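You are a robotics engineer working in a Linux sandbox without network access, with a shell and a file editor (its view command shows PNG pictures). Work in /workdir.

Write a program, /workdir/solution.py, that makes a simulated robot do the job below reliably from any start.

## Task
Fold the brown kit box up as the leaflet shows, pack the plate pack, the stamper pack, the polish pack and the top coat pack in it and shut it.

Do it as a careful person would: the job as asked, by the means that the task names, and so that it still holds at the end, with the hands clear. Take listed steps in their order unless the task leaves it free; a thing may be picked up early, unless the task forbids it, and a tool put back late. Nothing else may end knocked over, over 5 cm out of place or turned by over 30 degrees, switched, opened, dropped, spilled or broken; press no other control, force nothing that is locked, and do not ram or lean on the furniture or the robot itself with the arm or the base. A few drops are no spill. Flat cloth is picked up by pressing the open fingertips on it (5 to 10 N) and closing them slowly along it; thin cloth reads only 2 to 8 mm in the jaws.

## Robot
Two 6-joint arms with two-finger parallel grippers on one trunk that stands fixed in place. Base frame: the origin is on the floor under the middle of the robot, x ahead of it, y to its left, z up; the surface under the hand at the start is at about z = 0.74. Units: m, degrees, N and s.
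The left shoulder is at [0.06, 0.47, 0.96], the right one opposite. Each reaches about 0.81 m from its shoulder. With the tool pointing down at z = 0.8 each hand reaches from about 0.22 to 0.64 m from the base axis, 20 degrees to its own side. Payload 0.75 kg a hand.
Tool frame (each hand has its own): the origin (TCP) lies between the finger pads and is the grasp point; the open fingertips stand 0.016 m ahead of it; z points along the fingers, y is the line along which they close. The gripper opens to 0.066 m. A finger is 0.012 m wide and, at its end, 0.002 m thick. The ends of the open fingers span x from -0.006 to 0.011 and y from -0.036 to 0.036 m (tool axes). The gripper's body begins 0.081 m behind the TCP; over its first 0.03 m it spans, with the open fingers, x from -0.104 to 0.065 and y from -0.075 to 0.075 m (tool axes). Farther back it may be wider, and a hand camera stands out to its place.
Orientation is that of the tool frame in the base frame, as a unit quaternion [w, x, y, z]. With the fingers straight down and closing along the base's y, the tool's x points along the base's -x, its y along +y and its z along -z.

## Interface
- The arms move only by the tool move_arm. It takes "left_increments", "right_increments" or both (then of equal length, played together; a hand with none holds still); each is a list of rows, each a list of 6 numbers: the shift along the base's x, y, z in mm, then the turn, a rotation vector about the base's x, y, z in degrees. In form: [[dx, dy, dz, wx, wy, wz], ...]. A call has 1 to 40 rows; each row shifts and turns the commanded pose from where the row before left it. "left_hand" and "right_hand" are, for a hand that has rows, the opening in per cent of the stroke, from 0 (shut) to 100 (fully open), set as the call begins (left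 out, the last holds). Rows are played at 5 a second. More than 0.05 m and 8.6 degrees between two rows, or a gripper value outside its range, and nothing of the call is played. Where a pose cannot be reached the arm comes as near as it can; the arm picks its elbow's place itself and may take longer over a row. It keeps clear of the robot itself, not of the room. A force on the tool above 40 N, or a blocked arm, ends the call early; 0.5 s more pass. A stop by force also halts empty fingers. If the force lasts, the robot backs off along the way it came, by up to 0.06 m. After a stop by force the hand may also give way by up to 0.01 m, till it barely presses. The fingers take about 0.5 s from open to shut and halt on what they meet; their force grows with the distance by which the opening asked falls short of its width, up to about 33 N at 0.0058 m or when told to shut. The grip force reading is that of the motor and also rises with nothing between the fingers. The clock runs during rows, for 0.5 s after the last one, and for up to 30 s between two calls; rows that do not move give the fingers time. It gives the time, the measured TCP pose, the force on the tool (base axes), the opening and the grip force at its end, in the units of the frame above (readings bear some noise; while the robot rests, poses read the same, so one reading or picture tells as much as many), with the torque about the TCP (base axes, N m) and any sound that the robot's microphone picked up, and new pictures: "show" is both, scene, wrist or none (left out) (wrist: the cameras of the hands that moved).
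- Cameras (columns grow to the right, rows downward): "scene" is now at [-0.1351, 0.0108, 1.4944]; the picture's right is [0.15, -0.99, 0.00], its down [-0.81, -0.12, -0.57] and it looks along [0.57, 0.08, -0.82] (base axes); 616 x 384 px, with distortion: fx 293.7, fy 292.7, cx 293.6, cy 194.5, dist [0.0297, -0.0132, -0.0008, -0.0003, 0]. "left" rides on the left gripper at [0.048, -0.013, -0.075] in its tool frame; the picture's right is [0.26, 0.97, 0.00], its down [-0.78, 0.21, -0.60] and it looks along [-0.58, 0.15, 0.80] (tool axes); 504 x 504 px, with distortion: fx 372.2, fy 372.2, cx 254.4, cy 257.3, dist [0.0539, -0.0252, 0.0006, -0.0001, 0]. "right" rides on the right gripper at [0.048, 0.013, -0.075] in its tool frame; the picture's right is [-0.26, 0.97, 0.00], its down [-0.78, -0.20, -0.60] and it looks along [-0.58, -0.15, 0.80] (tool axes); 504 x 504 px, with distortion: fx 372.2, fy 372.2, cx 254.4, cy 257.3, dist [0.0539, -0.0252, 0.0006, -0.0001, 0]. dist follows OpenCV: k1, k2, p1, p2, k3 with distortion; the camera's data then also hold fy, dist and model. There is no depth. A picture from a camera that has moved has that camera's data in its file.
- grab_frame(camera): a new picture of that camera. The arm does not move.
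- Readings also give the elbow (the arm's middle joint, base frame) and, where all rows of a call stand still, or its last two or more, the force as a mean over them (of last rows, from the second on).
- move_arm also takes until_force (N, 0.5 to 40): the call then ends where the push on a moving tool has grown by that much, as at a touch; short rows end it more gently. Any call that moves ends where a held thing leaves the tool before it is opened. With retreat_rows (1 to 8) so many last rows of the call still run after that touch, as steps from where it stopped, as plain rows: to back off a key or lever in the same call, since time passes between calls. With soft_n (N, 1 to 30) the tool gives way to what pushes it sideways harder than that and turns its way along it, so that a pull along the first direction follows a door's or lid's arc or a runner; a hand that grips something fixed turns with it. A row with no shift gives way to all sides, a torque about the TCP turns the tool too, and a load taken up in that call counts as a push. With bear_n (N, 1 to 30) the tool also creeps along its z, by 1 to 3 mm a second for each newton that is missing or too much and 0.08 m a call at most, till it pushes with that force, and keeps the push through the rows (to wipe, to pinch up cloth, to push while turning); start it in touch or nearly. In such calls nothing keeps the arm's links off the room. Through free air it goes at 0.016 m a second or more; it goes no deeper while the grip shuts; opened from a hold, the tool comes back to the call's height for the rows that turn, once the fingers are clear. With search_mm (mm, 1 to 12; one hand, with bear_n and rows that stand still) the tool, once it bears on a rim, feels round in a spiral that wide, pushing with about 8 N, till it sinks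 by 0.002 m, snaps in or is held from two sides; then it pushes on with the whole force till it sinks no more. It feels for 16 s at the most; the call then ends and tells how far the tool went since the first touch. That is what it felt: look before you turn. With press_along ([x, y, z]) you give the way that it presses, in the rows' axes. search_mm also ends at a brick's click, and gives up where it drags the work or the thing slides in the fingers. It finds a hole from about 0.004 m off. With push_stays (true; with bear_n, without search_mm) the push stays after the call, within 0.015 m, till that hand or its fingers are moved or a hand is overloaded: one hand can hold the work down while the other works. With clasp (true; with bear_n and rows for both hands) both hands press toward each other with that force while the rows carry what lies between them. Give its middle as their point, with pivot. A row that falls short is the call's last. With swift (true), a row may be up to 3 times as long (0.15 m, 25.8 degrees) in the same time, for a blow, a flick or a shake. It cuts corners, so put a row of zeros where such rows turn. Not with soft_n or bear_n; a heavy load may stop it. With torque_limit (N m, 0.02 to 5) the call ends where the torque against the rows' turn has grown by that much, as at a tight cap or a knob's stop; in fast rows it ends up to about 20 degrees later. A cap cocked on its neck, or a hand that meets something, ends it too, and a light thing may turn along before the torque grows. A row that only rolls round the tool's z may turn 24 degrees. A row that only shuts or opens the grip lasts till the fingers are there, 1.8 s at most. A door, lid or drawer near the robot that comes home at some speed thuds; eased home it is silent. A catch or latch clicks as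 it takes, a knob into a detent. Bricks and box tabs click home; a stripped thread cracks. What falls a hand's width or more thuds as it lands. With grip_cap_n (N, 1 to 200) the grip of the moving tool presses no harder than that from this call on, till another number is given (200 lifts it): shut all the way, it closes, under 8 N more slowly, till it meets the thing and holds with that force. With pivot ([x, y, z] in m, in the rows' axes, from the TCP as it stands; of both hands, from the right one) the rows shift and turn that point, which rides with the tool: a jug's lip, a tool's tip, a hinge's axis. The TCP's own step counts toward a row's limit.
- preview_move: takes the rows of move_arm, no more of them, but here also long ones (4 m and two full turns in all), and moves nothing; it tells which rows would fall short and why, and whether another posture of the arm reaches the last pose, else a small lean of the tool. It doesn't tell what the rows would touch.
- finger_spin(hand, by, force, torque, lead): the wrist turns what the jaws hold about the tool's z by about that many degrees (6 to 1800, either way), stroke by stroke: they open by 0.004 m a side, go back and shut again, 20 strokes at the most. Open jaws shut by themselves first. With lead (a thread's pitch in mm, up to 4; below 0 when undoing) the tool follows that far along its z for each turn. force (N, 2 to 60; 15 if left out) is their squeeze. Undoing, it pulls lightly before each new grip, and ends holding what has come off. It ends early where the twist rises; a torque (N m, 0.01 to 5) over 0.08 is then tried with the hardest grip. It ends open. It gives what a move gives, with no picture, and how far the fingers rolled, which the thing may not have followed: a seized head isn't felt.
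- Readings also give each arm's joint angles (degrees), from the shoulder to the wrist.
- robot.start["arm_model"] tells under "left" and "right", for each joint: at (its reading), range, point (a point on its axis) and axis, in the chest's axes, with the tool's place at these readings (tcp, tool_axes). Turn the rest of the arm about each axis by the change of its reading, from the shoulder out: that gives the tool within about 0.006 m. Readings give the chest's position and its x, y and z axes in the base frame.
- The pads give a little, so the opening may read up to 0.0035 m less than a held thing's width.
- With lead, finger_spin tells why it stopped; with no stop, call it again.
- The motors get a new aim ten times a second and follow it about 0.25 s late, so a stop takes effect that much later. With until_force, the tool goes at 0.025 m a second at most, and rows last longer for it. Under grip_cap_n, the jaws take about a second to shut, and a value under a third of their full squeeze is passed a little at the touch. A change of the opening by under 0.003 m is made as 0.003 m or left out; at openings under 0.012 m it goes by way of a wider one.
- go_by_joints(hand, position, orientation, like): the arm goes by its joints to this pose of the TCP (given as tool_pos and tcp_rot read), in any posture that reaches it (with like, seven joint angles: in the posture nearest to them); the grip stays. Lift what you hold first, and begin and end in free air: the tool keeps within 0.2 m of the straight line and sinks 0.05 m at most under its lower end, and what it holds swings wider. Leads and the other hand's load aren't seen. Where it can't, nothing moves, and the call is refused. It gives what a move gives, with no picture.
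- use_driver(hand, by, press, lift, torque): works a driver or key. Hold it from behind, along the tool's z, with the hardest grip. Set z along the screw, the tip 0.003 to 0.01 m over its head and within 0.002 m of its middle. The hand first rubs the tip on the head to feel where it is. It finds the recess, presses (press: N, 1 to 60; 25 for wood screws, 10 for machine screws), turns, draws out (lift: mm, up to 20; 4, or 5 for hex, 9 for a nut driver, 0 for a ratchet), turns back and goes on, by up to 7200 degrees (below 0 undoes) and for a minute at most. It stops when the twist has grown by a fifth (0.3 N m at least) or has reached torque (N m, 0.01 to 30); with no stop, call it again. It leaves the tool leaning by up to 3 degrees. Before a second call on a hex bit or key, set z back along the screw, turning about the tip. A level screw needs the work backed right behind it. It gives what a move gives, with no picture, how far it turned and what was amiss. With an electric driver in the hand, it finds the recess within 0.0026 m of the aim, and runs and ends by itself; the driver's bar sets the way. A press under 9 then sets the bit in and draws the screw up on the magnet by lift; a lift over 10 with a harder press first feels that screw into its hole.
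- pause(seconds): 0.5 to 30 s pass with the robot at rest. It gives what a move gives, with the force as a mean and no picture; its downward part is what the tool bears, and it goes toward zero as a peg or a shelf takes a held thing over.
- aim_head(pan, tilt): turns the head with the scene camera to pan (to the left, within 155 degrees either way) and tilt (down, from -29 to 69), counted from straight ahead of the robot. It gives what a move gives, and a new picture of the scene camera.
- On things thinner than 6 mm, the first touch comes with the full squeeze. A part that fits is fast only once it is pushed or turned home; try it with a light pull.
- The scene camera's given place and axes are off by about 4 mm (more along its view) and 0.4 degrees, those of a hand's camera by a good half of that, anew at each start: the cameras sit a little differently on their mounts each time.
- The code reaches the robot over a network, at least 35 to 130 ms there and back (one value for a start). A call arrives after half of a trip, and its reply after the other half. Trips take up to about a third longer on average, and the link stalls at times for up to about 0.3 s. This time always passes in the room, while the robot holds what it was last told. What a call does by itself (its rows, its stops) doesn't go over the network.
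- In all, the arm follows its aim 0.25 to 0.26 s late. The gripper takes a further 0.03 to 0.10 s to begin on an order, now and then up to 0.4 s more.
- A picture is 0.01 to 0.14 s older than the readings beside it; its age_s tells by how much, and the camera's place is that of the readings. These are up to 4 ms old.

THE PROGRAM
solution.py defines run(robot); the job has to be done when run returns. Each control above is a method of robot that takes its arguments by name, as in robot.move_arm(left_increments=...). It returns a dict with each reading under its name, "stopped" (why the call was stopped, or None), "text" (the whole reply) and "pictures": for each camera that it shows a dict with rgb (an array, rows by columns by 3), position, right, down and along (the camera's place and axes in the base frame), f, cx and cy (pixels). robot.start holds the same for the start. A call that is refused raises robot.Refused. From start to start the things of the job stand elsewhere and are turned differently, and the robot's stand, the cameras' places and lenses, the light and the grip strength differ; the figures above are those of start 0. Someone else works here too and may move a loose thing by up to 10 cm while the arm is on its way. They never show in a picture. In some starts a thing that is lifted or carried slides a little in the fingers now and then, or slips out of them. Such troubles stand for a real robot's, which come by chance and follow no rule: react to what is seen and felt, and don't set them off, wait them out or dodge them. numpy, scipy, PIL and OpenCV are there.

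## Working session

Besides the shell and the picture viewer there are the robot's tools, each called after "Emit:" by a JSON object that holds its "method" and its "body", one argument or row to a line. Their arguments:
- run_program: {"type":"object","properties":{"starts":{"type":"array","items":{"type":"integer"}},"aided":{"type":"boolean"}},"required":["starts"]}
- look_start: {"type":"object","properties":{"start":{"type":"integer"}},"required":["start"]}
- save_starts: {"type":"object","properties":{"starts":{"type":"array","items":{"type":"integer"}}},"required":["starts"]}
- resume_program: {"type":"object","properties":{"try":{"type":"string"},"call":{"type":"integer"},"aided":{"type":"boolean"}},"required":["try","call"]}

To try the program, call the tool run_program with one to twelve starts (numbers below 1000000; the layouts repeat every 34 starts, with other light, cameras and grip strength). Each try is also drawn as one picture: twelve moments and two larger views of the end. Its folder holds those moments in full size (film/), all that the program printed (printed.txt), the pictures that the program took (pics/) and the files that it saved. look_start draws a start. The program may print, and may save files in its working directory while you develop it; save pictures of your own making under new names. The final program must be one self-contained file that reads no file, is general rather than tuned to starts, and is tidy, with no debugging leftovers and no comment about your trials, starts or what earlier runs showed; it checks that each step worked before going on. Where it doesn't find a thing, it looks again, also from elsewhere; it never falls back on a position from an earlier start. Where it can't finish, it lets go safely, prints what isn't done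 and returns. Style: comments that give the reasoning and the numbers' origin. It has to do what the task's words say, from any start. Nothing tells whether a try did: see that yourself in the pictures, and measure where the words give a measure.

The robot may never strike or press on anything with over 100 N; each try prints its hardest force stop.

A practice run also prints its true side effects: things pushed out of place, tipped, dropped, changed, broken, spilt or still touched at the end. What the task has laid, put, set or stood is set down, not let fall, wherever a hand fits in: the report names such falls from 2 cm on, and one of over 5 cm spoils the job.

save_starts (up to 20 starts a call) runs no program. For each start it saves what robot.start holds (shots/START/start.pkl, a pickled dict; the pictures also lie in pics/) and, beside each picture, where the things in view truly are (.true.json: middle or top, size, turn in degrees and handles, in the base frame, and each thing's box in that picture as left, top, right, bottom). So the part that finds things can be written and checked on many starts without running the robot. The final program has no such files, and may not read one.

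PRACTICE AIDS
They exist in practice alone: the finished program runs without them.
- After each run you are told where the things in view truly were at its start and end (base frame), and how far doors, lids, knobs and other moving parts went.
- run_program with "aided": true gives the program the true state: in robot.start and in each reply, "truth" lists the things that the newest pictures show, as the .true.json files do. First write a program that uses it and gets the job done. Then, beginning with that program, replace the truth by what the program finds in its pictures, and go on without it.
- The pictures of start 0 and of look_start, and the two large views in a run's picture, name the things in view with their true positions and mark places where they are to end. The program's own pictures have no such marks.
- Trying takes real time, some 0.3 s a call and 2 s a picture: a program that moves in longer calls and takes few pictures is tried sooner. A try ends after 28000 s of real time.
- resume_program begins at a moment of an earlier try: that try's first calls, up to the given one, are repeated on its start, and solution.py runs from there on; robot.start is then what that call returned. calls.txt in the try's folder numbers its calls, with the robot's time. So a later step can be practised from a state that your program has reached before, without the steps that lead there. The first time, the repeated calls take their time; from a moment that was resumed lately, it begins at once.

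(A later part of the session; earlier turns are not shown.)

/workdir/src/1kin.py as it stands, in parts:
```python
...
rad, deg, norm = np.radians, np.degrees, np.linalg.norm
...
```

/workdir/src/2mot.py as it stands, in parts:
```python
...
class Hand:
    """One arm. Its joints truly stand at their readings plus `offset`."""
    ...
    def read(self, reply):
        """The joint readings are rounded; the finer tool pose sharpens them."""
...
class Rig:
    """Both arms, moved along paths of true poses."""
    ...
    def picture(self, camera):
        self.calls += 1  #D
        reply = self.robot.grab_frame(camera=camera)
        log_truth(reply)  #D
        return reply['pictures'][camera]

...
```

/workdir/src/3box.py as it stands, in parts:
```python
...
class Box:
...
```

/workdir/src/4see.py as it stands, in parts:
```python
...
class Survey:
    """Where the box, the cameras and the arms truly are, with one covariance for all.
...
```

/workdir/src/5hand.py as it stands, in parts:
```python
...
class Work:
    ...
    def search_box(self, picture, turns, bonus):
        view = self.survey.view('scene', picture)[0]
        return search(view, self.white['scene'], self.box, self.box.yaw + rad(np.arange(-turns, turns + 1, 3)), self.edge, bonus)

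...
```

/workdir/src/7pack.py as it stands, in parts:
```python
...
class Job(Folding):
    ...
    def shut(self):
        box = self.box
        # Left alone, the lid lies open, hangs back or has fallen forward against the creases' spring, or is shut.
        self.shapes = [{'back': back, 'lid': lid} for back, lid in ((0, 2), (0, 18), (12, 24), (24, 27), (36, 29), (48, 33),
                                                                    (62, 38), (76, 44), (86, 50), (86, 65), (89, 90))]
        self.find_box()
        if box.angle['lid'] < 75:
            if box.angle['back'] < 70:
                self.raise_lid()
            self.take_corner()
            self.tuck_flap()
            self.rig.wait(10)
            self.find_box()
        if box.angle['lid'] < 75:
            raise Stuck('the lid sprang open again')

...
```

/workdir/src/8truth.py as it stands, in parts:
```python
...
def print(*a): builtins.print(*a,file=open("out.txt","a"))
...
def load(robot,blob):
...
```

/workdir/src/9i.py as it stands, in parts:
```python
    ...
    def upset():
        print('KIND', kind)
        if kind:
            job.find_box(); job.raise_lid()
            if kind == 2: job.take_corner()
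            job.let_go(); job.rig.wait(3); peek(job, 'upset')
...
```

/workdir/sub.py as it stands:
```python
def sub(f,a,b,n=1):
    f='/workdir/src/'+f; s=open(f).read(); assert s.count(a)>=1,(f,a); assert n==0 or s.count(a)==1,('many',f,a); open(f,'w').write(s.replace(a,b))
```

```bash
cd /workdir; for s in 226 230; do echo == $s; sed -n '/SAVE pack_all/,$p' runs/087_start$s/out.txt | cut -c1-200 | head -40; ls runs/087_start$s/pics | tail -8; done; cat src/8truth.py | head -70; cat t32.py | head -40
```

```text
== 226
1201 1634s SAVE pack_all 
KIND 2
1235 WALL 105 dv 0.6 z 55.4 54.0  | 360 12 1 / 348 7 -1
1244 measured lid  | 359 14 -0 / 348 7 -1
1252 creased front=89/90 lid=0/40 flap=70/66 | 359 14 -0 / 348 9 -1
1260 measured lid lid=15/17 flap=70/68 | 358 14 -0 / 347 9 -1
1263 measured back back=69/70 lid=38/34 | 358 15 -0 / 347 9 -1
1266 passed [ -2.3 119.1  40.3] back=69/90 lid=38/47
1269 corner [  4.7 108.7  23.5] lid=38/59 flap=70 fbe=90/112 nbe=90/111 | 358 15 -0 / 352 13 0
1281 upset front=89? back=69/58? lid=38/32 fbe=90/92? nbe=90/91? | 358 15 -0 / 352 19 -1
1283 1760s SAVE upset 
1284 shapes [ 5.  6.  6. 10. 17. 23. 14.  2.  2.  1.  8.] back=48/58? lid=33/32 | 364 6 -0 / 352 19 -1
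    1284 fit scene 620 strain 4.7
1294 moved? 0.364 -0.002 -0 back=48/43 | 362 26 -0 / 352 19 -1
STUCK the box has been moved
1295 stuck 
Trying again, since the box has been moved.
1303 shapes [10.  8.  7. 11. 18. 22. 13.  3.  1. 10.  8.]  | 364 -2 -0 / 352 19 -1
    1303 fit scene 616 strain 5.4
1304 shapes [ 4.  5.  6. 10. 17. 22. 13.  5.  1.  2.  8.]  | 364 -2 2 / 352 19 -1
    1304 fit scene 618 strain 5.6
1314 moved? 0.364 -0.002 -0  | 362 26 -0 / 352 19 -1
STUCK the box has been moved
1315 stuck 
Trying again, since the box has been moved.
1323 shapes [10.  8.  6. 11. 18. 22. 13.  5.  1. 10.  8.]  | 364 -2 -0 / 352 19 -1
    1323 fit scene 619 strain 5.4
1324 shapes [ 4.  5.  7. 11. 17. 22. 14.  5.  1.  2.  8.]  | 364 -2 2 / 352 19 -1
    1324 fit scene 618 strain 5.6
1335 moved? 0.364 -0.002 -0  | 362 27 -0 / 352 19 -1
STUCK the box has been moved
1336 stuck 
Trying again, since the box has been moved.
1344 shapes [10.  8.  7. 11. 18. 22. 14.  4.  1. 10.  8.]  | 364 -2 -0 / 352 19 -1
    1344 fit scene 618 strain 5.4
1345 shapes [ 5.  6.  7. 11. 17. 22. 14.  5.  2.  2.  8.]  | 364 -2 2 / 352 19 -1
    1345 fit scene 619 strain 5.6
1356 moved? 0.364 -0.002 -0  | 362 27 -0 / 352 19 -1
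STUCK the box has been moved
1357 stuck 
945_scene.json
945_scene.png
954_scene.json
954_scene.png
964_scene.json
964_scene.png
976_right.json
976_right.png
== 230
1196 1625s SAVE pack_all  | 362 15 0 / 345 12 0
KIND 2
1227 WALL 73 dv 1.5 z 55.7 51.9 top=90/97 inner=90/83 | 363 13 0 / 342 19 -2
1235 measured lid  | 360 21 -2 / 342 19 -2
1243 creased lid=-0/33
1251 measured lid lid=8/10? | 360 21 -2 / 340 20 -3
1258 creased lid=8/38 flap=70/65 | 360 21 -2 / 340 19 -2
1268 measured lid lid=8/10? flap=70/68 | 360 21 -2 / 340 19 -3
STUCK the lid does not stay up
1269 stuck 
Trying again, since the lid does not stay up.
KIND 2
1310 WALL 87 dv 0.5 z 55.5 54.6 back=0 | 360 21 -2 / 339 21 -3
1321 measured lid lid=10? | 358 23 -3 / 339 21 -3
1324 measured back back=64/69 lid=38/26 | 358 24 -3 / 339 23 -2
1327 passed [ -1.6 122.2  42.3] back=64/90 lid=38/37 nbe=90
1330 corner [  5.7 107.3  23.6] lid=38/60 flap=70/71 fbe=90/96 nbe=90/95 | 358 24 -3 / 341 24 -1
1342 upset back=64/58? lid=38/31 flap=70/68 fbe=90/92? nbe=90/89? | 358 24 -3 / 340 29 -3
1344 1846s SAVE upset 
1345 shapes [ 8.  8.  9. 13. 20. 23. 12.  2. 11. 11. 10.] back=48/58? lid=33/31 | 352 2 0 / 340 29 -3
    1345 fit scene 545 strain 5.8
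1345 found 0.48  | 356 31 -3 / 340 29 -3
1354 moved? 0.356 -0.006 1 back=48/43 | 358 32 -2 / 340 29 -3
STUCK the box has been moved
1355 stuck 
Trying again, since the box has been moved.
1363 shapes [12. 11.  9. 13. 21. 21. 12.  3.  9. 12. 10.]  | 356 -6 1 / 340 29 -3
    1363 fit scene 274 strain 4.9
1363 found 0.48  | 357 20 -3 / 340 29 -3
1364 shapes [ 8.  8.  8. 13. 20. 23. 12.  2. 10. 10. 10.]  | 356 2 -0 / 340 29 -3
    1364 fit scene 565 strain 5.8
1364 found 0.49  | 356 31 -3 / 340 29 -3
1374 moved? 0.352 -0.002 -2  | 358 32 -2 / 340 29 -3
STUCK the box has been moved
1375 stuck 
Trying again, since the box has been moved.
1383 shapes [12. 11.  9. 13. 20. 23. 12.  4.  8. 12. 10.]  | 352 -2 -2 / 340 29 -3
    1383 fit scene 536 strain 5.9
1383 found 0.48  | 356 29 -3 / 340 29 -3
1384 shapes [ 9.  8.  9. 13. 20. 22. 12.  2. 10. 11. 10.]  | 356 -2 -0 / 340 29 -3
948_scene.json
948_scene.png
952_scene.json
952_scene.png
961_scene.json
961_scene.png
976_right.json
976_right.png

import pickle, builtins, time, sys
np.set_printoptions(precision=1,suppress=True,linewidth=200)
def print(*a): builtins.print(*a,file=open("out.txt","a"))
TRUE={}
def log_reply(rig,r):
    pickle.dump([(n,h.q,h.order,h.goal,h.heading,h.push,r[n+'_contact_force'],r[n+'_wrist_torque'],h.hanging(h.q)-h.sag) for n,h in rig.hands.items()],open('joints.pkl','ab'))
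    builtins.print(rig.calls,round(r['clock'],1),*[f"{n[0]} {(h.pose()[0]*1000).round(1)} g{((h.pose(h.goal)[0]-h.pose()[0])*1000).round(1)} p{h.push.round(1)} f{felt(h).round(1)} F{r[n+'_contact_force']} gap{h.gap*1000:.1f} {r[n+'_finger_force']}" for n,h in rig.hands.items()],file=open('trace.txt','a'))
    for l in r['text'].split('\n'):
        if l and not l.startswith(('clock','left_','right_','chest','head pan','stops so far','left joints allow','right joints allow')): print('   ',rig.calls,l[:160])
    log_truth(r)
def log_truth(r):
    if r.get('truth'): TRUE.update({t['name'].replace('brown kit box ',''):t for t in r['truth']}); TRUE['seen']={t['name'].replace('brown kit box ','') for t in r['truth']}
def tname(box,n):
    a,b=('right','left') if box.mirror>0 else ('left','right')
    return {'front':'front wall','top':'wall top','inner':'inner wall','back':'back wall','flap':'lid flap'}.get(n,n.replace('far',a).replace('near',b).replace('wing','lid wing'))
def true_angle(box,n): return TRUE.get(tname(box,n),{}).get('now',0)
def short(n): return ''.join(w[0] for w in n.split()) if ' ' in n else n
def log_fit(s,camera,fit):
    LAST['count']=fit.count
    if fit.count<30 or fit.strain>4.5: print('   ',s.rig.calls,'fit',camera,fit.count,'strain',round(fit.strain,1))
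LAST={}
def note(job,tag):
    box=job.box; b=TRUE.get('brown kit box'); o=''
    if b: o=f"{b['centre'][0]*1000:.0f} {b['centre'][1]*1000:.0f} {(b['yaw']+90)%180-90:.0f}"+(f" t{b['tilt']}" if b['tilt'] else '')
    print(job.rig.calls,*([f"{job.rig.reply['clock']:.0f}s"] if 'SAVE' in tag else []),tag,' '.join(f"{short(n)}={a:.0f}"+(f"/{true_angle(box,n):.0f}" if b and abs(a-true_angle(box,n))>.5 else '')+('' if tname(box,n) in TRUE.get('seen',()) or not b else '?') for n,a in box.angle.items() if max(abs(a-LAST.get(n,(0,0))[0]),abs(true_angle(box,n)-LAST.get(n,(0,0))[1]))>(.7 if n=='front' else 1.5) and not LAST.update({n:(a,true_angle(box,n))})),*([] if LAST.get('o')==(o:=f'| {box.x*1000:.0f} {box.y*1000:.0f} {deg(box.yaw):.0f} / '+o) else [o])); LAST['o']=o
def save(job,tag):
    job.rig.picture('scene'); job.rig.wait(.5); note(job,'SAVE '+tag); r=job.rig.robot; rep=job.rig.reply; job.rig.robot=job.rig.reply=None
    def plain(o):
        if isinstance(o,Hand): return ('H',o.name)
        return o
    d=dict(job={k:v for k,v in job.__dict__.items() if k not in('rig','box','survey','F','L')},box=job.box.__dict__,calls=job.rig.calls,hands={n:h.__dict__ for n,h in job.rig.hands.items()},survey={k:v for k,v in job.survey.__dict__.items() if k not in('rig','box')},true=TRUE)
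    pickle.dump(d,open(tag+'.pkl','wb')); job.rig.robot,job.rig.reply=r,rep
def load(robot,blob):
    import base64,zlib
    d=pickle.loads(zlib.decompress(base64.b64decode(blob))); job=Job.__new__(Job); job.shapes=[{}]; job.__dict__.update(d['job']); TRUE.update(d['true'])
    job.rig=Rig(robot); job.rig.reply=robot.start; job.rig.calls=d['calls']; job.box=Box(0,0,0,1); job.box.__dict__.update(d['box'])
    for n,h in d['hands'].items(): job.rig.hands[n].__dict__.update(h)
    job.survey=Survey(job.rig,job.box); job.survey.__dict__.update(d['survey'])
    job.F,job.L=(job.rig.hands[n] for n in (('left','right') if job.box.mirror<0 else ('right','left')))
    return job

PRY=[]
def note_pry(job,hand,at,inward,end=False):
    t=(hand.pose()[0]-at(0,0,8)[0])*1000@job.box.axes
    PRY.append(f'{t@inward:.1f},{t[2]:.1f}')
    if end: builtins.print(job.rig.calls,'pry',' '.join(PRY[:-1] or PRY),file=open('pry.txt','a')); PRY.clear()
def tag(t): pass

def felt(h):
    J=jacobian(h.side,h.q+h.offset,h.spot)[3:,3:5].T
    return np.linalg.lstsq(J,(STIFFNESS*(h.order+h.hanging(h.q)-h.q))[3:5],rcond=None)[0]
def peek(job,t):
    if job.box: job.rig.picture('scene'); note(job,t)
def true_pack(job,name):
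    t=TRUE.get(name+' pack'); b=TRUE.get('brown kit box')
    if not t: return ''
    return f"{(np.array(t['centre'])-b['centre'])*1000} yaw {t['yaw']:.0f} t{t['tilt']}"
def log_pack(name,far,s,mis,r,rmis):
    t=TRUE.get(name+' pack'); r=np.r_[0,r,0,0,0]; s=np.r_[0,s]
    builtins.print(LAST['at'],name,'far %.2f mis %.1f'%(far,mis),(s[1:3]*1000).round(),'| lift %.0f'%(r[4]*1000),deg(r[5:7]).round(),'mis %.1f'%rmis,(r[1:3]*1000).round(),*(['|',(np.array(t['centre'])*1000).round(),'t',t['tilt']] if t else []),file=open('packs.txt','a'))
def note_pack(job,camera,name,found):
    t=TRUE.get(name+' pack')
    if found is None: print('   ',job.rig.calls,camera,name,'none')
    elif found[1]>(2.8 if camera=='scene' else 1): print('   ',job.rig.calls,camera,name,found[0][:2]*1000,round(deg(found[0][2])),'mis %.1f'%found[1],*([np.r_[(found[0][:2]-t['centre'][:2])*1000,(deg(found[0][2])-t['yaw']+90)%180-90]] if t else []))
def dump(job,name,view):
    v=copy.copy(view); v.rgb=v.rgb.astype(np.uint8); v.level=v.warmth=None
    pickle.dump((name,v.__dict__,job.box.__dict__,{n:true_angle(job.box,n) for n in job.box.angle},job.white),open('dump.pkl','ab'))
from dry import *
for x in (.64,.68,.72,.76,.79,.82):
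  for y in (.25,.47,.62):
    j=make(.25,-1); h=j.rig.hands['left']; tag('%s %s'%(x,y))
    try: j.draw_near(h,'plate',np.array([x,y,0,0])); j.park(h)
    except Stuck as e: print(x,y,e)
    report()
```

```bash
cd /workdir; cat src/6fold.py
```

```text
# ---------------------------------------------------------------- folding
# A crease springs back to about 0.6 of the angle at which it was held for some seconds.
CREEP_TIME = 9
HEEL = np.array([-0.104, 0, -0.095])    # the corner of the gripper's body, in tool axes
SEAT = (-68, -94.6)     # where on the front wall's crease the fingers work, so that the heel comes down within its length


class Folding(Work):
    """The leaflet's steps 2 to 10. One hand holds the box and slides it to where the other can work.

    The places, as x and as y toward the front hand, keep that hand clear of the robot's deck
    and of the leaflet, and the edge that it pries on the table.
    """

    def straighten(self):
        self.square(max(0.37, self.edge + 0.08), 0.1 * self.F.side)

    def fold_over(self, name, holder, hand, edge, aside, slant, camera_side, most, rest, force=1.5):
        """Pry a flat panel up, and hold it over at the angle `most`, from which it springs back to `rest`."""
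        box, rig = self.box, self.rig
        crease, out = np.r_[PANELS[name][1], 0], PANELS[name][2]
        width = (np.r_[edge, 0] - crease) @ out
        at = self.edge_poses(edge, -out, aside, slant, camera_side)

        def arc(angle):
            c, s, radius = np.cos(rad(angle)), np.sin(rad(angle)), width * np.interp(angle, [50, 80], [0.82, 0.69])
            return at(width - radius * c - 2 * s, radius * s - 2 * c, np.interp(angle, [25, 155], [22, 35]))

        self.moving = carried_by(name)  #D
        for _ in self.prying(hand, holder, name, at, out, width):
            # A push square to the panel makes up for the crease's, by which the soft arm would stay behind.
            for angles in np.split(np.linspace(58, most, 9), 3):
                rig.move({hand: [arc(angle) for angle in angles]}, speed=0.07, free=False, rest=0,
                         push={hand: box.axes @ fold(out, angles[-1]) @ Z * force})
            rig.wait(CREEP_TIME)
            rig.move({hand: [arc(angle) for angle in np.linspace(most, 0.7 * rest, 6)]}, speed=0.1, free=False)
            self.brace(holder, 0 * U)
            self.lift(hand)
            self.survey.loosen(4, 2)
            self.look(hand, reach=28, skip=carried_by(name))
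            # Near upright a panel is seen edge on and reads up to 20 degrees low.
            if self.measure(name, np.arange(0, 120, 5), hand) > min(0.85 * rest, 70):
                break
        box.angle[name] = rest
        self.moving = []  #D

    def take_edge(self, hand, holder, name, edge, height, lean):
        """Pry up the panel at either end of the blank and pinch it, 25 mm or so from its edge, at this height and lean."""
        out = PANELS[name][2]
        at = self.edge_poses(edge, -out, U, 0, -U)
        for _ in self.prying(hand, holder, name, at, out, (edge - np.array(PANELS[name][1])) @ out[:2]):
            peek(self, 'pried')  #D
            self.rig.move({hand: [at(26, 29, 26)]}, speed=0.05, free=False, rest=0, push={hand: 0.5 * hand.push})
            self.brace(holder, 0 * U)
            # The hand follows the closing, so that the finger under the card stays where it is.
            for gap in (STROKE, 0.046, 0.026, 0.006):
                self.use(hand, gap, out, at(0, 0, 8)[1])
                self.rig.move({hand: [at(32, height, lean)]}, speed=0.05, free=False, rest=0, opening={hand: gap})
            self.use(hand)
            if self.pinch(hand):
                peek(self, 'pinched')  #D
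                return
            self.lift(hand, height=60)
            self.release(hand)

    def far_side(self):
        # The holder stands nearly in line with the push, so that the blank doesn't turn.
        self.hold(self.L, (-62, 15, 0), to=(max(0.37, self.edge + 0.08), 0.1))
        self.fold_over('far side', self.L, self.F, (143.2, -20), V, 25, -V, 155, 82)
        self.park(self.F, self.L)

    def near_side(self):
        self.hold(self.F, (28, -60, 0), 28, -V, (max(0.45, self.edge + 0.18), 0.1))
        self.fold_over('near side', self.F, self.L, (-143.2, 20), -V, 25, V, 155, 82)
        self.park(self.F, self.L)

    def ears(self, hand, wall, most):
        """Swing each ear round in the slot between the fingers, which also keeps its side upright."""
        box, rig = self.box, self.rig
        out = V if wall == 'back' else -V
        names = {'far %s ear' % wall: U, 'near %s ear' % wall: -U}

        def at(across, angle, height=32):
            along = out * np.cos(rad(angle)) - across * np.sin(rad(angle))
            crease = across * (93 if wall == 'front' else 91) + out * 92.1
            # Which way the camera faces is set by the range of the wrist's roll.
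            return box.pose(crease + along * 46 + height * Z, leaning(-out, 10), along * across[0])

        def catch(across):
            """The angle at which the fingers find the ear. It is in line with its side unless an earlier try has moved it."""
            for angle in (0, 55, 100):
                self.approach(hand, at(across, angle), 0.05, height=85)
                if self.pinch(hand):
                    return angle
                self.release(hand, 0.03)
            raise Stuck('a %s ear is not between the fingers' % wall)

        self.look_from_end(hand, skip=names)
        for name, across in names.items():
            if box.angle[name] > 45:
                continue
            self.moving = [name, PANELS[name][0]]  #D
            start = catch(across)
            self.release(hand, 0.005)
            rig.move({hand: [at(across, angle) for angle in np.linspace(start, most, 12)]}, speed=0.05, free=False)
            rig.wait(CREEP_TIME)
            rig.move({hand: [at(across, angle) for angle in np.linspace(most, 96, 6)]}, speed=0.06, free=False)
            if not self.pinch(hand):
                raise Stuck('the %s slipped out of the fingers' % name)
            # Pressed to the floor, the ear draws its side upright, which then springs back the less.
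            rig.move({hand: [at(across, 96, 23)]}, speed=0.02, free=False, rest=8)
            peek(self, 'nudged')  #D
            self.release(hand, 0.03)
            self.lift(hand, height=85)
            box.angle[name] = 90.0
            peek(self, 'ear')  #D

    def hold_for_front(self):
        self.hold(self.L, (0, 75, 0), 34, -V, (max(0.42, self.edge + 0.12), 0.1))

    def front_ears(self):
        self.hold_for_front()
        self.ears(self.F, 'front', 155)

    def crease_top(self):
        """Crease the wall top while the front wall still lies on the table, then lift the wall a little.

        The upright wall has no stop behind it, and would give before this crease does. Of the
        two creases 5 mm apart, a push along the table makes the lower one take the bend.
        """
        F, rig, box = self.F, self.rig, self.box
        at = self.edge_poses((0, 0), V, U, 0, -U)
        self.moving = carried_by('front')  #D
        self.take_edge(F, self.L, 'top', (0, -201), 24, 52)
        # The front wall has come up by as much as lays the inner wall between the fingertips.
        placings = [box.placing('inner', {'front': front, 'top': 28 - front, 'inner': 10}) for front in range(25)]
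        held = min(((self.tip(F) - shift) @ matrix for matrix, shift in placings), key=lambda flat: abs(flat[2] - CARD / 2))
        print('    held', held)  #D

        def carry(front, top, inner):
            return at(*box.on('inner', held, {'front': front, 'top': top, 'inner': inner})[1:], 90 - front - top - inner)

        self.brace(self.L, -3.5 * V)
        rig.move({F: [carry(8, top, 10) for top in (25, 40, 56, 74)]}, speed=0.03, spin=15, free=False, push={F: box.axes @ V * 4})
        rig.wait(CREEP_TIME - 2)
        peek(self, 'held')  #D
        box.angle['top'] = 42.0
        rig.move({F: [carry(8, 55, 5)]}, speed=0.04, free=False, rest=0)
        self.brace(self.L, 0 * V)
        rig.move({F: [carry(front, 45, 3) for front in (18, 32, 45, 58)]}, speed=0.04, free=False, rest=8)
        peek(self, 'lifted')  #D
        rig.move({F: [carry(44, 42, 3), carry(30, 42, 3)]}, speed=0.04, free=False)
        if not self.pinch(F):
            raise Stuck('the inner wall slipped out of the fingers')
        self.release(F)
        peek(self, 'dropped')  #D
        box.angle['front'] = 26.0

    def raise_front(self):
        """Get one finger behind the wall and push it up to the ears."""
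        F, rig, box = self.F, self.rig, self.box
        at = self.edge_poses(SEAT, V, U, 0, -U)

        def behind(angle, radius, lean):
            c, s = np.cos(rad(angle)), np.sin(rad(angle))
            return at(-radius * c - 2 * s, radius * s - 2 * c, lean)

        self.use(F, STROKE, -V, at(0, 0, 0)[1])
        if self.tip(F)[2] > 90:
            self.approach(F, at(-75, 45, 35), STROKE)
        rig.move({F: [at(-75, 45, 35), at(-62, 14, 50), behind(24, 43, 58)]}, speed=0.04, free=False)
        # Leaning far over, the fingers let the inner wall pass under the leading one.
        rig.move({F: [behind(45, 44, 66), behind(66, 45, 72), behind(82, 45, 74)]}, speed=0.04, free=False, rest=4,
                 push={F: box.axes @ V})
        up = self.measure('front', np.arange(0, 100, 5)) > 60
        box.angle['front'] = 50.0 if up else 26.0
        if not up:
            raise Stuck('the front wall did not come up')

    def close_top(self):
        """The leading finger folds the inner wall over and down, while the other keeps the front wall upright.

        Past upright the wall would throw the ears inward, so the push is trimmed to keep the fingers where it stands.
        """
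        F, rig, box = self.F, self.rig, self.box
        at = self.edge_poses(SEAT, V, U, 0, -U)
        self.use(F)

        def step(angle, force):
            radius = np.interp(angle, [45, 65, 90, 120], [46, 40, 35, 33])
            behind = np.array([-0.75, np.interp(angle, [90, 120, 150, 160], [40, 33, 24, 22])])
            across = np.array([radius * np.sin(rad(angle)) + 4 * (angle > 100), 53 + radius * np.cos(rad(angle))]) - behind
            pose = at(*(behind + across / 2), deg(np.arctan2(across[1], across[0])))
            rig.move({F: [pose]}, speed=0.04, free=False, opening={F: norm(across) / 1000}, push={F: box.axes @ V * force})
            miss = self.tip(F) - box.local(pose[0])
            if miss[2] > 12:
                raise Stuck('the inner wall does not go down')
            return miss[1]

        step(32, 0.8)
        upright, force = step(32, 1.6) - 1.8, 0.9
        for angle, ease in zip((32, 45, 55, 65, 77, 90, 102, 115, 130, 145, 160), (0, 0.1, 0.4, 0.3) + (0,) * 7):
            force -= ease
            for _ in range(3):
                miss = step(angle, force) - upright
                force = np.clip(force - miss / 4, -2, 3)
                if abs(miss) < 0.8 or angle > 110:
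                    break
            if angle in (32, 55, 77, 102, 130, 160): peek(self, 'to %d f%.1f' % (angle, force))  #D

    def seat_tabs(self):
        """Pinched low, the tabs stand over their slots. The hand then tilts till its heel presses the wall top down."""
        F, rig = self.F, self.rig

        def at(depth, height, slant=0):
            return self.edge_poses(SEAT, V, -U, slant, -U)(depth, height, 0)

        rig.move({F: [at(8, 8)]}, speed=0.02, free=False, opening={F: 0.022})
        for _ in range(5):
            # The tabs scrape the floor on their way, so the fingers rise as they shut, to let the inner wall ride up.
            rig.move({F: [at(3, 8), at(2.3, 16)]}, speed=0.006, free=False, opening={F: 0}, rest=4, grip_cap_n=18)
            peek(self, 'pinched %.1f %s' % (F.gap * 1000, self.tip(F)))  #D
            if F.gap < 0.0075:
                break
            rig.move({F: [at(4, 8)]}, speed=0.02, free=False, opening={F: F.gap + 0.003})
        if not 0.004 < F.gap < 0.0075:
            raise Stuck('the walls do not close round the ears')
        rig.move({F: [at(2.3, 12), at(2.3, 12, 32)]}, spin=15, free=False, opening={F: 0}, grip_cap_n=6)
        peek(self, 'tilted F%.0f' % norm(F.force))  #D
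        F.spot = HEEL
        for force in (6, 11, 16, 20):
            if norm(F.force) < MOST_FORCE - 2:
                rig.play({F: [F.goal] * 2}, free=False, push={F: -force * Z}, rest=4)
                peek(self, 'press %d heel %s F%.0f' % (force, self.tip(F), norm(F.force)))  #D
        rig.play({F: [F.goal]}, free=False)
        self.use(F)
        self.release(F, 0.03)
        self.lift(F)

    def front_wall(self):
        box = self.box
        self.hold_for_front()
        if box.angle['front'] < 15:
            self.crease_top()
        else:
            self.look_from_end(self.F, skip=carried_by('front'))
        self.raise_front()
        self.close_top()
        self.seat_tabs()
        self.park(self.F)
        # With the tabs out, the front wall falls back to about 52 degrees.
        box.angle.update(top=89.5, inner=89.5)
        if self.measure('front', np.arange(40, 95, 5)) < 75:
            box.angle.update(front=52.0, top=50.0, inner=45.0)
            raise Stuck('the tabs did not click home')
        box.angle.update({name: 89.5 for name in ('front', 'far side', 'near side')})
        self.moving = []  #D

    def hold_wall(self, lean):
        """Hold the tray by its front wall's top, which is only 6 mm wide and so takes a look from close by.

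        The tray tips outward if it is pressed hard there, or not a little inward, or by the fingers' flanks.
        """
        F = self.F
        for v in (-89.5, -92, -87):
            self.lift(F, height=30)
            self.use(F)
            self.approach(F, (self.box.world((0, v, 110)), self.tilted(F, lean, V)), STROKE)
            self.survey.loosen(3, 1.5)
            was = self.box.y  #D
            self.look(F, {'front': 0.3}, reach=20)
            self.press(F, (0, v, 53.6), self.tilted(F, lean, V))
            z = self.tip(F)[2]  #D
            self.bear(F, 13, 0.1 * V - Z)
            self.rig.picture(F.name); note(self, 'WALL %s dv %.1f z %.1f %.1f' % (LAST['count'], 1000 * (self.box.y - was) * self.box.mirror, z, self.tip(F)[2]))  #D
            if self.tip(F)[2] > 50.5:
                return
        raise Stuck('the fingers slide off the front wall')

    def hold_floor(self, to=None):
        self.hold(self.F, (0, -35, 0), 10, V, to)

    def back_ears(self):
        self.park(self.L)
        self.hold_floor((max(0.4, self.edge + 0.08), 0.02))
        self.hold_wall(25)
        self.ears(self.L, 'back', 160)
        self.park(self.F, self.L)

    def on_lid(self, back, lid, along, lean):
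        """A fingertip on the lid's outer face, so many mm from its crease, at these angles of back wall and lid."""
        point = self.box.on('lid', (0, 146.7 + along, -1), {'back': back, 'lid': lid})
        return self.edge_poses((0, 94.6), -V, U, 0, -U)(94.6 - point[1], point[2], lean)

    def on_flap(self, back, lid, flap):
        """The fingertips on the flap and along it, at these angles of the three creases."""
        point = self.box.on('flap', (0, 347, 0), {'back': back, 'lid': lid, 'flap': flap})
        return self.edge_poses((0, 94.6), -V, U, 0, -U)(94.6 - point[1], point[2], 90 - back - lid - flap)

    def hold_lid(self):
        self.hold(self.F, (-12, 185, 0), 24, V, (max(0.37, self.edge + 0.08), 0.135))

    def back_wall(self):
        """Stand the back wall up against the ears, with the flap for a handle, then lay the lid down again.

        Wings and flap can only be creased while the table backs the lid.
        """
        F, L, box, rig = self.F, self.L, self.box, self.rig
        self.hold_floor((max(0.37, self.edge + 0.08), 0.135))
        self.hold_lid()
        self.moving = carried_by('back')  #D
        self.take_edge(L, F, 'flap', (0, 373), 16, 35)
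        box.angle['flap'] = 28.0
        self.hold_floor()
        # The lid's crease gives by some 8 degrees, so the way goes that much beyond upright.
        way = [self.on_flap(back, 0, np.interp(back, [0, 25, 95], [55, 45, -40])) for back in np.linspace(0, 95, 11)]
        rig.move({L: way}, speed=0.1, free=False, rest=5)
        upright = self.measure('back', np.arange(0, 110, 5)) > 70
        box.angle['back'] = 0.0
        rig.move({L: way[::-1]}, speed=0.1, free=False)
        rig.wait(CREEP_TIME)
        peek(self, 'down')  #D
        self.release(L)
        self.lift(L)
        if not upright:
            raise Stuck('the back wall did not come up')
        self.press(L, (0, 305, 0), self.tilted(L, 20, -V))
        self.slide((F, L), max(0.43, self.edge + 0.16), 0.18 * F.side)
        self.lift(F)

    def near_wing(self):
        self.hold(self.L, (0, 305, 0), 20, -V, (max(0.43, self.edge + 0.16), 0.18))
        self.fold_over('near wing', self.L, self.F, (-130, 215), V, 15, -V, 162, 94)
        self.park(self.F, self.L)

    def far_wing(self):
        self.hold_lid()
        self.fold_over('far wing', self.F, self.L, (130, 270), -V, 25, V, 157, 94)

    def flap(self):
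        """The flap is left short of upright: its spring against the inner wall is what keeps the box shut."""
        self.hold_lid()
        self.fold_over('flap', self.F, self.L, (0, 373), U, 0, -U, 120, 70, force=0)
        self.park(self.F, self.L)
```

```bash
cd /workdir; ls runs/087_start226/pics | sort -n | tail -12; ls runs/087_start226; cat lib.py | head -60; grep -l "shapes" t*.py
```

```text
1382_scene.json
1382_scene.png
1387_left.json
1387_left.png
1393_scene.json
1393_scene.png
1394_scene.json
1394_scene.png
1395_left.json
1395_left.png
1396_right.json
1396_right.png
back_ears.pkl
back_wall.pkl
calls.txt
centre_tray.pkl
clear_table.pkl
far_side.pkl
far_wing.pkl
film
film.png
find_blank.pkl
flap.pkl
front_ears.pkl
front_wall.pkl
joints.pkl
level.txt
near_side.pkl
near_wing.pkl
out.txt
pack_all.pkl
packs.txt
pics
printed.txt
pry.txt
solution.py
straighten.pkl
trace.txt
upset.pkl
import pickle,json,glob,time,sys,os
exec(''.join(open('/workdir/src/'+f).read() for f in ('1kin.py','2mot.py','3box.py','4see.py')))
np.set_printoptions(precision=1,suppress=True,linewidth=200)
def draw(view,box,scale=1):
    im=cv2.resize(np.clip(view.rgb[...,::-1],0,255).astype(np.uint8),None,fx=scale,fy=scale); pts,n=silhouette(box,view)
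    px=view.project(box.world(np.vstack([box.on(k,f) for k,f in pts.items()]))); d,ok=card_edges(view,px,n,3)
    for p,o in zip(px,ok): cv2.circle(im,tuple(((p+.5)*scale).astype(int)),1,(0,255,0) if o else (0,0,255),-1)
    return im
def sheet(ims,cols,f='v/a.png',size=None):
    if size: ims=[cv2.resize(i,size,interpolation=cv2.INTER_AREA) for i in ims]
    ims=ims+[ims[0]*0]*(-len(ims)%cols); cv2.imwrite('/workdir/'+f,np.vstack([np.hstack(ims[i:i+cols]) for i in range(0,len(ims),cols)]))
def rd(f):
    o=[]; f=open(f,'rb')
    while True:
        try: o.append(pickle.load(f))
        except EOFError: return o
```

```bash
cd /workdir; cat > t36.py <<'EOF'
import pickle,json,glob,time,sys,os,re,builtins
src=''.join(open('/workdir/src/'+f).read() for f in ('1kin.py','2mot.py','3box.py','4see.py','5hand.py','6fold.py','7pack.py'))
exec('\n'.join(l for l in src.split('\n') if not l.endswith('#D')))
np.set_printoptions(precision=1,suppress=True,linewidth=200)
def pic(run,n):
    j=json.load(open(f'{run}/pics/{n:03d}_scene.json')); j['rgb']=cv2.imread(f'{run}/pics/{n:03d}_scene.png')[...,::-1].copy(); return j
def make(run,step,n):
    d=pickle.load(open(f'{run}/{step}.pkl','rb')); job=Job.__new__(Job); job.__dict__.update(d['job'])
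    job.rig=Rig.__new__(Rig); job.rig.hands={}
    for k,h in d['hands'].items():
        job.rig.hands[k]=Hand.__new__(Hand); job.rig.hands[k].__dict__.update(h)
    job.box=Box(0,0,0,1); job.box.__dict__.update(d['box']); job.survey=Survey(job.rig,job.box); job.survey.__dict__.update(d['survey'])
    p=pic(run,n); job.rig.picture=lambda c:p
    return job,d
if __name__=='__main__':
  for run in sorted(glob.glob('runs/08[67]_start*')):
    if not os.path.exists(run+'/upset.pkl'): continue
    out=open(run+'/out.txt').read()
    for m in list(re.finditer(r'^(\d+) shapes',out,re.M))[:1]:
        n=int(m.group(1)); job,d=make(run,'upset',n); b=job.box
        class Done(Exception): pass
        fb=job.find_box
        def once():
            fb(); raise Done
        job.find_box=once; t=time.time()
        try: job.shut()
        except Done: pass
        except Stuck as e: print(e)
        t=time.time()-t
        *_,x,y,yaw=job.search_box(job.rig.picture('scene'),39,.06); c=d['true']['brown kit box']['centre']
        print(run[5:],'back %.0f lid %.0f'%(b.angle['back'],b.angle['lid']),'true',d['true']['back wall']['now'],d['true']['lid']['now'],'| err',(np.array([b.x,b.y])-c[:2])*1000,'| expect %.0f'%(1000*norm([x-b.x,y-b.y,.15*(yaw-b.yaw)])),'%.1fs'%t)
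EOF
python3 t36.py
```

```text
Traceback (most recent call last):
  File "/workdir/t36.py", line 20, in <module>
    n=int(m.group(1)); job,d=make(run,'upset',n); b=job.box
                             ~~~~^^^^^^^^^^^^^^^
  File "/workdir/t36.py", line 13, in make
    p=pic(run,n); job.rig.picture=lambda c:p
  File "/workdir/t36.py", line 6, in pic
    j=json.load(open(f'{run}/pics/{n:03d}_scene.json')); j['rgb']=cv2.imread(f'{run}/pics/{n:03d}_scene.png')[...,::-1].copy(); return j
                ~~~~^^^^^^^^^^^^^^^^^^^^^^^^^^^^^^^^^^
FileNotFoundError: [Errno 2] No such file or directory: 'runs/086_start204/pics/1151_scene.json'
```

```bash
cd /workdir; ls runs/086_start204/pics | sort -n | tail -30 | tr '\n' ' '; grep -n "shapes\|upset" runs/086_start204/out.txt; cat runs/087_start226/pics/1284_scene.json | head -c 600; grep -c . runs/086_start204/calls.txt; sed -n 1145,1156p runs/086_start204/calls.txt | cut -c1-100
```

```text
1211_right.json 1211_right.png 1216_left.json 1216_left.png 1220_scene.json 1220_scene.png 1227_scene.json 1227_scene.png 1235_scene.json 1235_scene.png 1238_scene.json 1238_scene.png 1241_scene.json 1241_scene.png 1244_scene.json 1244_scene.png 1252_scene.json 1252_scene.png 1255_scene.json 1255_scene.png 1257_scene.json 1257_scene.png 1259_scene.json 1259_scene.png 1262_scene.json 1262_scene.png 1269_scene.json 1269_scene.png 1270_scene.json 1270_scene.png 60:1150 1521s SAVE upset 
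61:1151 shapes [40. 38. 33. 25. 14. 17. 15. 15. 11. 16. 21.] lid=2/-2 | 356 -6 1 / 353 -7 1
74:1233 shapes [-8. -9. -9. -7.  3.  9. 14. 12. 15. 18. 25.] back=89/88? lid=90/94? | 356 -14 1 / 352 -15 1
1235
1145 1518.3 s grab_frame
1146 1518.4 s grab_frame
1147 1518.5 s grab_frame
1148 1519.6 s pause
1149 1519.7 s grab_frame
1150 1520.7 s pause
1151 1520.8 s grab_frame
1152 1528.2 s move_arm
1153 1529.2 s move_arm
1154 1530.8 s move_arm
1155 1532.3 s move_arm
1156 1532.4 s grab_framecat: runs/087_start226/pics/1284_scene.json: No such file or directory
```

```bash
cd /workdir; ls runs/087_start226/pics | grep scene.png | sort -n | tail -24 | tr '\n' ' '; echo; grep -n grab_frame runs/087_start226/calls.txt | tail -32 | cut -d: -f2 | tr '\n' ';'; ls runs/087_start226/pics | wc -l; grep -c grab_frame runs/087_start226/calls.txt; cat sh.py | head -20
```

```text
1253_scene.png 1281_scene.png 1289_scene.png 1297_scene.png 1300_scene.png 1303_scene.png 1306_scene.png 1318_scene.png 1319_scene.png 1321_scene.png 1331_scene.png 1332_scene.png 1340_scene.png 1341_scene.png 1351_scene.png 1352_scene.png 1360_scene.png 1361_scene.png 1372_scene.png 1373_scene.png 1381_scene.png 1382_scene.png 1393_scene.png 1394_scene.png 
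1263 1728.9 s grab_frame;1266 1733.4 s grab_frame;1269 1736.4 s grab_frame;1281 1758.5 s grab_frame;1282 1758.7 s grab_frame;1284 1759.9 s grab_frame;1289 1770.4 s grab_frame;1294 1775.7 s grab_frame;1295 1776.1 s grab_frame;1296 1776.2 s grab_frame;1297 1776.4 s grab_frame;1303 1786.1 s grab_frame;1304 1789.7 s grab_frame;1309 1799.8 s grab_frame;1314 1805.0 s grab_frame;1315 1805.4 s grab_frame;1316 1805.5 s grab_frame;1317 1805.7 s grab_frame;1323 1815.4 s grab_frame;1324 1818.7 s grab_frame;1329 1828.8 s grab_frame;1335 1835.7 s grab_frame;1336 1836.0 s grab_frame;1337 1836.1 s grab_frame;1338 1836.3 s grab_frame;1344 1846.0 s grab_frame;1345 1848.6 s grab_frame;1350 1858.6 s grab_frame;1356 1865.4 s grab_frame;1357 1865.9 s grab_frame;1358 1866.0 s grab_frame;1359 1866.1 s grab_frame;498
246
# python3 sh.py run cam calls [x0 y0 x1 y1] : sheet of pictures; calls = a:b (call numbers) or a,b,c
import sys,glob,cv2,numpy as np,os
d=glob.glob('runs/'+sys.argv[1]+'*')[0]; num=lambda f:int(os.path.basename(f).split('_')[0])
fs=sorted(glob.glob(d+'/pics/*_'+sys.argv[2]+'.png'),key=num); a=sys.argv[3]
sel=[f for f in fs if (num(f) in map(int,a.split(',')) if ':' not in a else int(a.split(':')[0])<=num(f)<=int(a.split(':')[1]))]
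c=list(map(int,sys.argv[4:8])) or ([130,40,490,280] if sys.argv[2]=='scene' else [0,0,504,504]); ims=[]
for f in sel:
    im=cv2.imread(f)[c[1]:c[3],c[0]:c[2]]; im=cv2.resize(im,(400,int(400*im.shape[0]/im.shape[1])),interpolation=cv2.INTER_CUBIC); cv2.putText(im,str(num(f)),(3,14),0,.5,(0,255,255)); ims.append(im)
if len(ims)>9: ims=[cv2.resize(i,None,fx=.6,fy=.6,interpolation=cv2.INTER_AREA) for i in ims]
cols=min(5 if len(ims)>9 else 3,len(ims)); ims+=[ims[0]*0]*(-len(ims)%cols); cv2.imwrite('v/a.png',np.vstack([np.hstack(ims[i:i+cols]) for i in range(0,len(ims),cols)]))
```

```bash
cd /workdir; python3 - <<'EOF'
s=open('t36.py').read()
s=s.replace("def pic(run,n):\n","def pic(run,n):\n    k=[int(l.split()[0]) for l in open(run+'/calls.txt') if 'grab_frame' in l].index(n); n=sorted(int(os.path.basename(f).split('_')[0]) for f in glob.glob(run+'/pics/*.png'))[k+3]\n")
open('t36.py','w').write(s)
EOF
python3 t36.py
```

```text
086_start204 back 0 lid 2 true 1.6 -2.0 | err [ 6.7 -2. ] | expect 3 2.0s
086_start210 back 36 lid 29 true 70.0 28.3 | err [17.2  5.2] | expect 8 2.0s
086_start213 back 0 lid 2 true 0.0 2.2 | err [10.6 10.2] | expect 3 2.0s
086_start214 back 36 lid 29 true 70.3 29.6 | err [6.5 1.9] | expect 8 2.0s
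086_start215 back 36 lid 29 true 69.9 31.3 | err [8.4 7.2] | expect 11 2.0s
086_start216 back 0 lid 2 true 0.0 0.5 | err [13.1  4.8] | expect 4 2.1s
086_start217 back 36 lid 29 true 70.2 30.4 | err [16.8  6.8] | expect 10 2.1s
086_start218 back 24 lid 27 true 80.2 19.2 | err [3.5 1.8] | expect 10 2.1s
086_start219 back 24 lid 27 true 80.9 18.0 | err [12.2  3.6] | expect 2 2.1s
086_start220 back 0 lid 2 true 1.7 -2.2 | err [7.9 3.8] | expect 1 2.1s
086_start221 back 0 lid 2 true 0.2 3.9 | err [11.9  5.7] | expect 5 2.1s
086_start222 back 24 lid 27 true 79.4 19.9 | err [10.3  3.4] | expect 9 2.1s
087_start223 back 48 lid 33 true 58.0 33.7 | err [10.2  5.8] | expect 12 2.1s
087_start224 back 0 lid 2 true 1.6 -2.0 | err [ 2.  -5.6] | expect 3 2.1s
087_start226 back 48 lid 33 true 57.7 32.4 | err [10.7  6.8] | expect 29 2.1s
087_start227 back 0 lid 2 true 1.6 -2.1 | err [9.8 6.4] | expect 5 2.1s
087_start228 back 0 lid 2 true 0.0 3.2 | err [11.5  2.9] | expect 2 2.1s
087_start229 back 36 lid 29 true 40.3 28.5 | err [ 7.4 -3.7] | expect 8 2.0s
087_start230 back 48 lid 33 true 57.7 31.1 | err [16.3  2.1] | expect 34 2.0s
087_start231 back 0 lid 2 true 1.6 -2.1 | err [11.2  0.3] | expect 4 2.0s
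087_start232 back 48 lid 33 true 56.5 33.8 | err [7.1 3.4] | expect 11 2.1s
087_start233 back 0 lid 2 true 1.7 -2.1 | err [6.  0.5] | expect 5 2.3s
087_start234 back 0 lid 2 true 1.6 -2.1 | err [3.7 8.1] | expect 2 3.4s
```

```bash
cd /workdir; cp -r src src_087; python3 - <<'EOF'
from sub import sub
sub('7pack.py','''        self.shapes = [{'back': back, 'lid': lid} for back, lid in ((0, 2), (0, 18), (12, 24), (24, 27), (36, 29), (48, 33),
                                                                    (62, 38), (76, 44), (86, 50), (86, 65), (89, 90))]
''','''        hanging = [(back, np.interp(back, [12, 44, 86], [24, 31, 50])) for back in range(12, 86, 4)]
        self.shapes = [{'back': back, 'lid': lid} for back, lid in ((0, 2), (0, 18), *hanging, (86, 50), (86, 65), (89, 90))]
''')
EOF
python3 t36.py
```

```text
086_start204 back 0 lid 2 true 1.6 -2.0 | err [ 6.7 -2. ] | expect 3 5.9s
086_start210 back 40 lid 30 true 70.0 28.3 | err [17.1  4.8] | expect 3 5.7s
086_start213 back 0 lid 2 true 0.0 2.2 | err [10.6 10.2] | expect 3 4.8s
086_start214 back 40 lid 30 true 70.3 29.6 | err [6.4 1.6] | expect 5 4.6s
086_start215 back 44 lid 31 true 69.9 31.3 | err [7.3 5.9] | expect 10 4.7s
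086_start216 back 0 lid 2 true 0.0 0.5 | err [13.1  4.8] | expect 4 4.6s
086_start217 back 40 lid 30 true 70.2 30.4 | err [16.8  6.6] | expect 4 4.8s
086_start218 back 28 lid 28 true 80.2 19.2 | err [3.2 1.5] | expect 3 4.5s
086_start219 back 24 lid 27 true 80.9 18.0 | err [12.2  3.6] | expect 2 4.5s
086_start220 back 0 lid 2 true 1.7 -2.2 | err [7.9 3.8] | expect 1 4.6s
086_start221 back 0 lid 2 true 0.2 3.9 | err [11.9  5.7] | expect 5 4.7s
086_start222 back 28 lid 28 true 79.4 19.9 | err [10.2  3.2] | expect 3 4.7s
087_start223 back 44 lid 31 true 58.0 33.7 | err [10.3  6.5] | expect 3 4.6s
087_start224 back 0 lid 2 true 1.6 -2.0 | err [ 2.  -5.6] | expect 3 4.6s
087_start226 back 44 lid 31 true 57.7 32.4 | err [10.8  7.6] | expect 3 4.2s
087_start227 back 0 lid 2 true 1.6 -2.1 | err [9.8 6.4] | expect 5 4.2s
087_start228 back 0 lid 2 true 0.0 3.2 | err [11.5  2.9] | expect 2 4.2s
087_start229 back 40 lid 30 true 40.3 28.5 | err [ 7.3 -3.3] | expect 7 4.3s
087_start230 back 44 lid 31 true 57.7 31.1 | err [16.7  3.5] | expect 7 4.3s
087_start231 back 0 lid 2 true 1.6 -2.1 | err [11.2  0.3] | expect 4 4.1s
087_start232 back 48 lid 33 true 56.5 33.8 | err [7.1 3.3] | expect 11 4.0s
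087_start233 back 0 lid 2 true 1.7 -2.1 | err [6.  0.5] | expect 5 4.1s
087_start234 back 0 lid 2 true 1.6 -2.1 | err [3.7 8.1] | expect 2 4.2s
```

```bash
cd /workdir; cat > t37.py <<'EOF'
from t36 import *
for run in sorted(glob.glob('runs/08[367]_start*')):
    if not os.path.exists(run+'/shut.pkl'): continue
    out=open(run+'/out.txt').read()
    ms=list(re.finditer(r'^(\d+) shapes',out,re.M))
    if not ms: continue
    n=int(ms[-1].group(1)); job,d=make(run,'shut',n); b=job.box
    class Done(Exception): pass
    fb=job.find_box; sb=job.search_box; log=[]
    def logged(*a):
        r=sb(*a); log.append(r[1]); return r
    job.search_box=logged
    def once():
        fb(); raise Done
    job.find_box=once
    try: job.shut()
    except Done: pass
    except Stuck as e: print(e)
    print(run[5:],'back %.0f lid %.0f'%(b.angle['back'],b.angle['lid']),'margin %.0f / %.0f'%(log[-1],max(log[:-1])), end=' || ')
EOF
python3 t37.py
```

```text
083_start183 back 89 lid 90 margin 2442 / 1749 || 083_start184 back 89 lid 90 margin 2498 / 1950 || 083_start187 back 89 lid 90 margin 2454 / 1753 || 083_start192 back 89 lid 90 margin 2462 / 1711 || 083_start193 back 89 lid 90 margin 2423 / 1743 || 083_start194 back 89 lid 90 margin 2430 / 1681 || 083_start195 back 89 lid 90 margin 2446 / 1677 || 083_start196 back 89 lid 90 margin 2475 / 1729 || 083_start197 back 89 lid 90 margin 2406 / 1736 || 083_start198 back 89 lid 90 margin 2433 / 1726 || 083_start199 back 89 lid 90 margin 2381 / 1890 || 083_start200 back 89 lid 90 margin 2438 / 1759 || 086_start204 back 89 lid 90 margin 2433 / 1749 || 086_start210 back 89 lid 90 margin 2441 / 1792 || 086_start213 back 89 lid 90 margin 2433 / 1694 || 086_start215 back 89 lid 90 margin 2364 / 1803 || 086_start216 back 89 lid 90 margin 2406 /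 1823 || 086_start218 back 89 lid 90 margin 2388 / 1880 || 086_start219 back 89 lid 90 margin 2443 / 1737 || 086_start220 back 89 lid 90 margin 2453 / 1764 || 086_start221 back 89 lid 90 margin 2489 / 1755 || 086_start222 back 89 lid 90 margin 2421 / 1690 || 087_start223 back 89 lid 90 margin 2497 / 1748 || 087_start224 back 89 lid 90 margin 2431 / 1748 || 087_start227 back 89 lid 90 margin 2484 / 1757 || 087_start228 back 89 lid 90 margin 2442 / 1678 || 087_start229 back 89 lid 90 margin 2468 / 1777 || 087_start231 back 89 lid 90 margin 2457 / 1814 || 087_start232 back 89 lid 90 margin 2475 / 1773 || 087_start233 back 89 lid 90 margin 2314 / 1804 || 087_start234 back 89 lid 90 margin 2485 / 1786 || 
```

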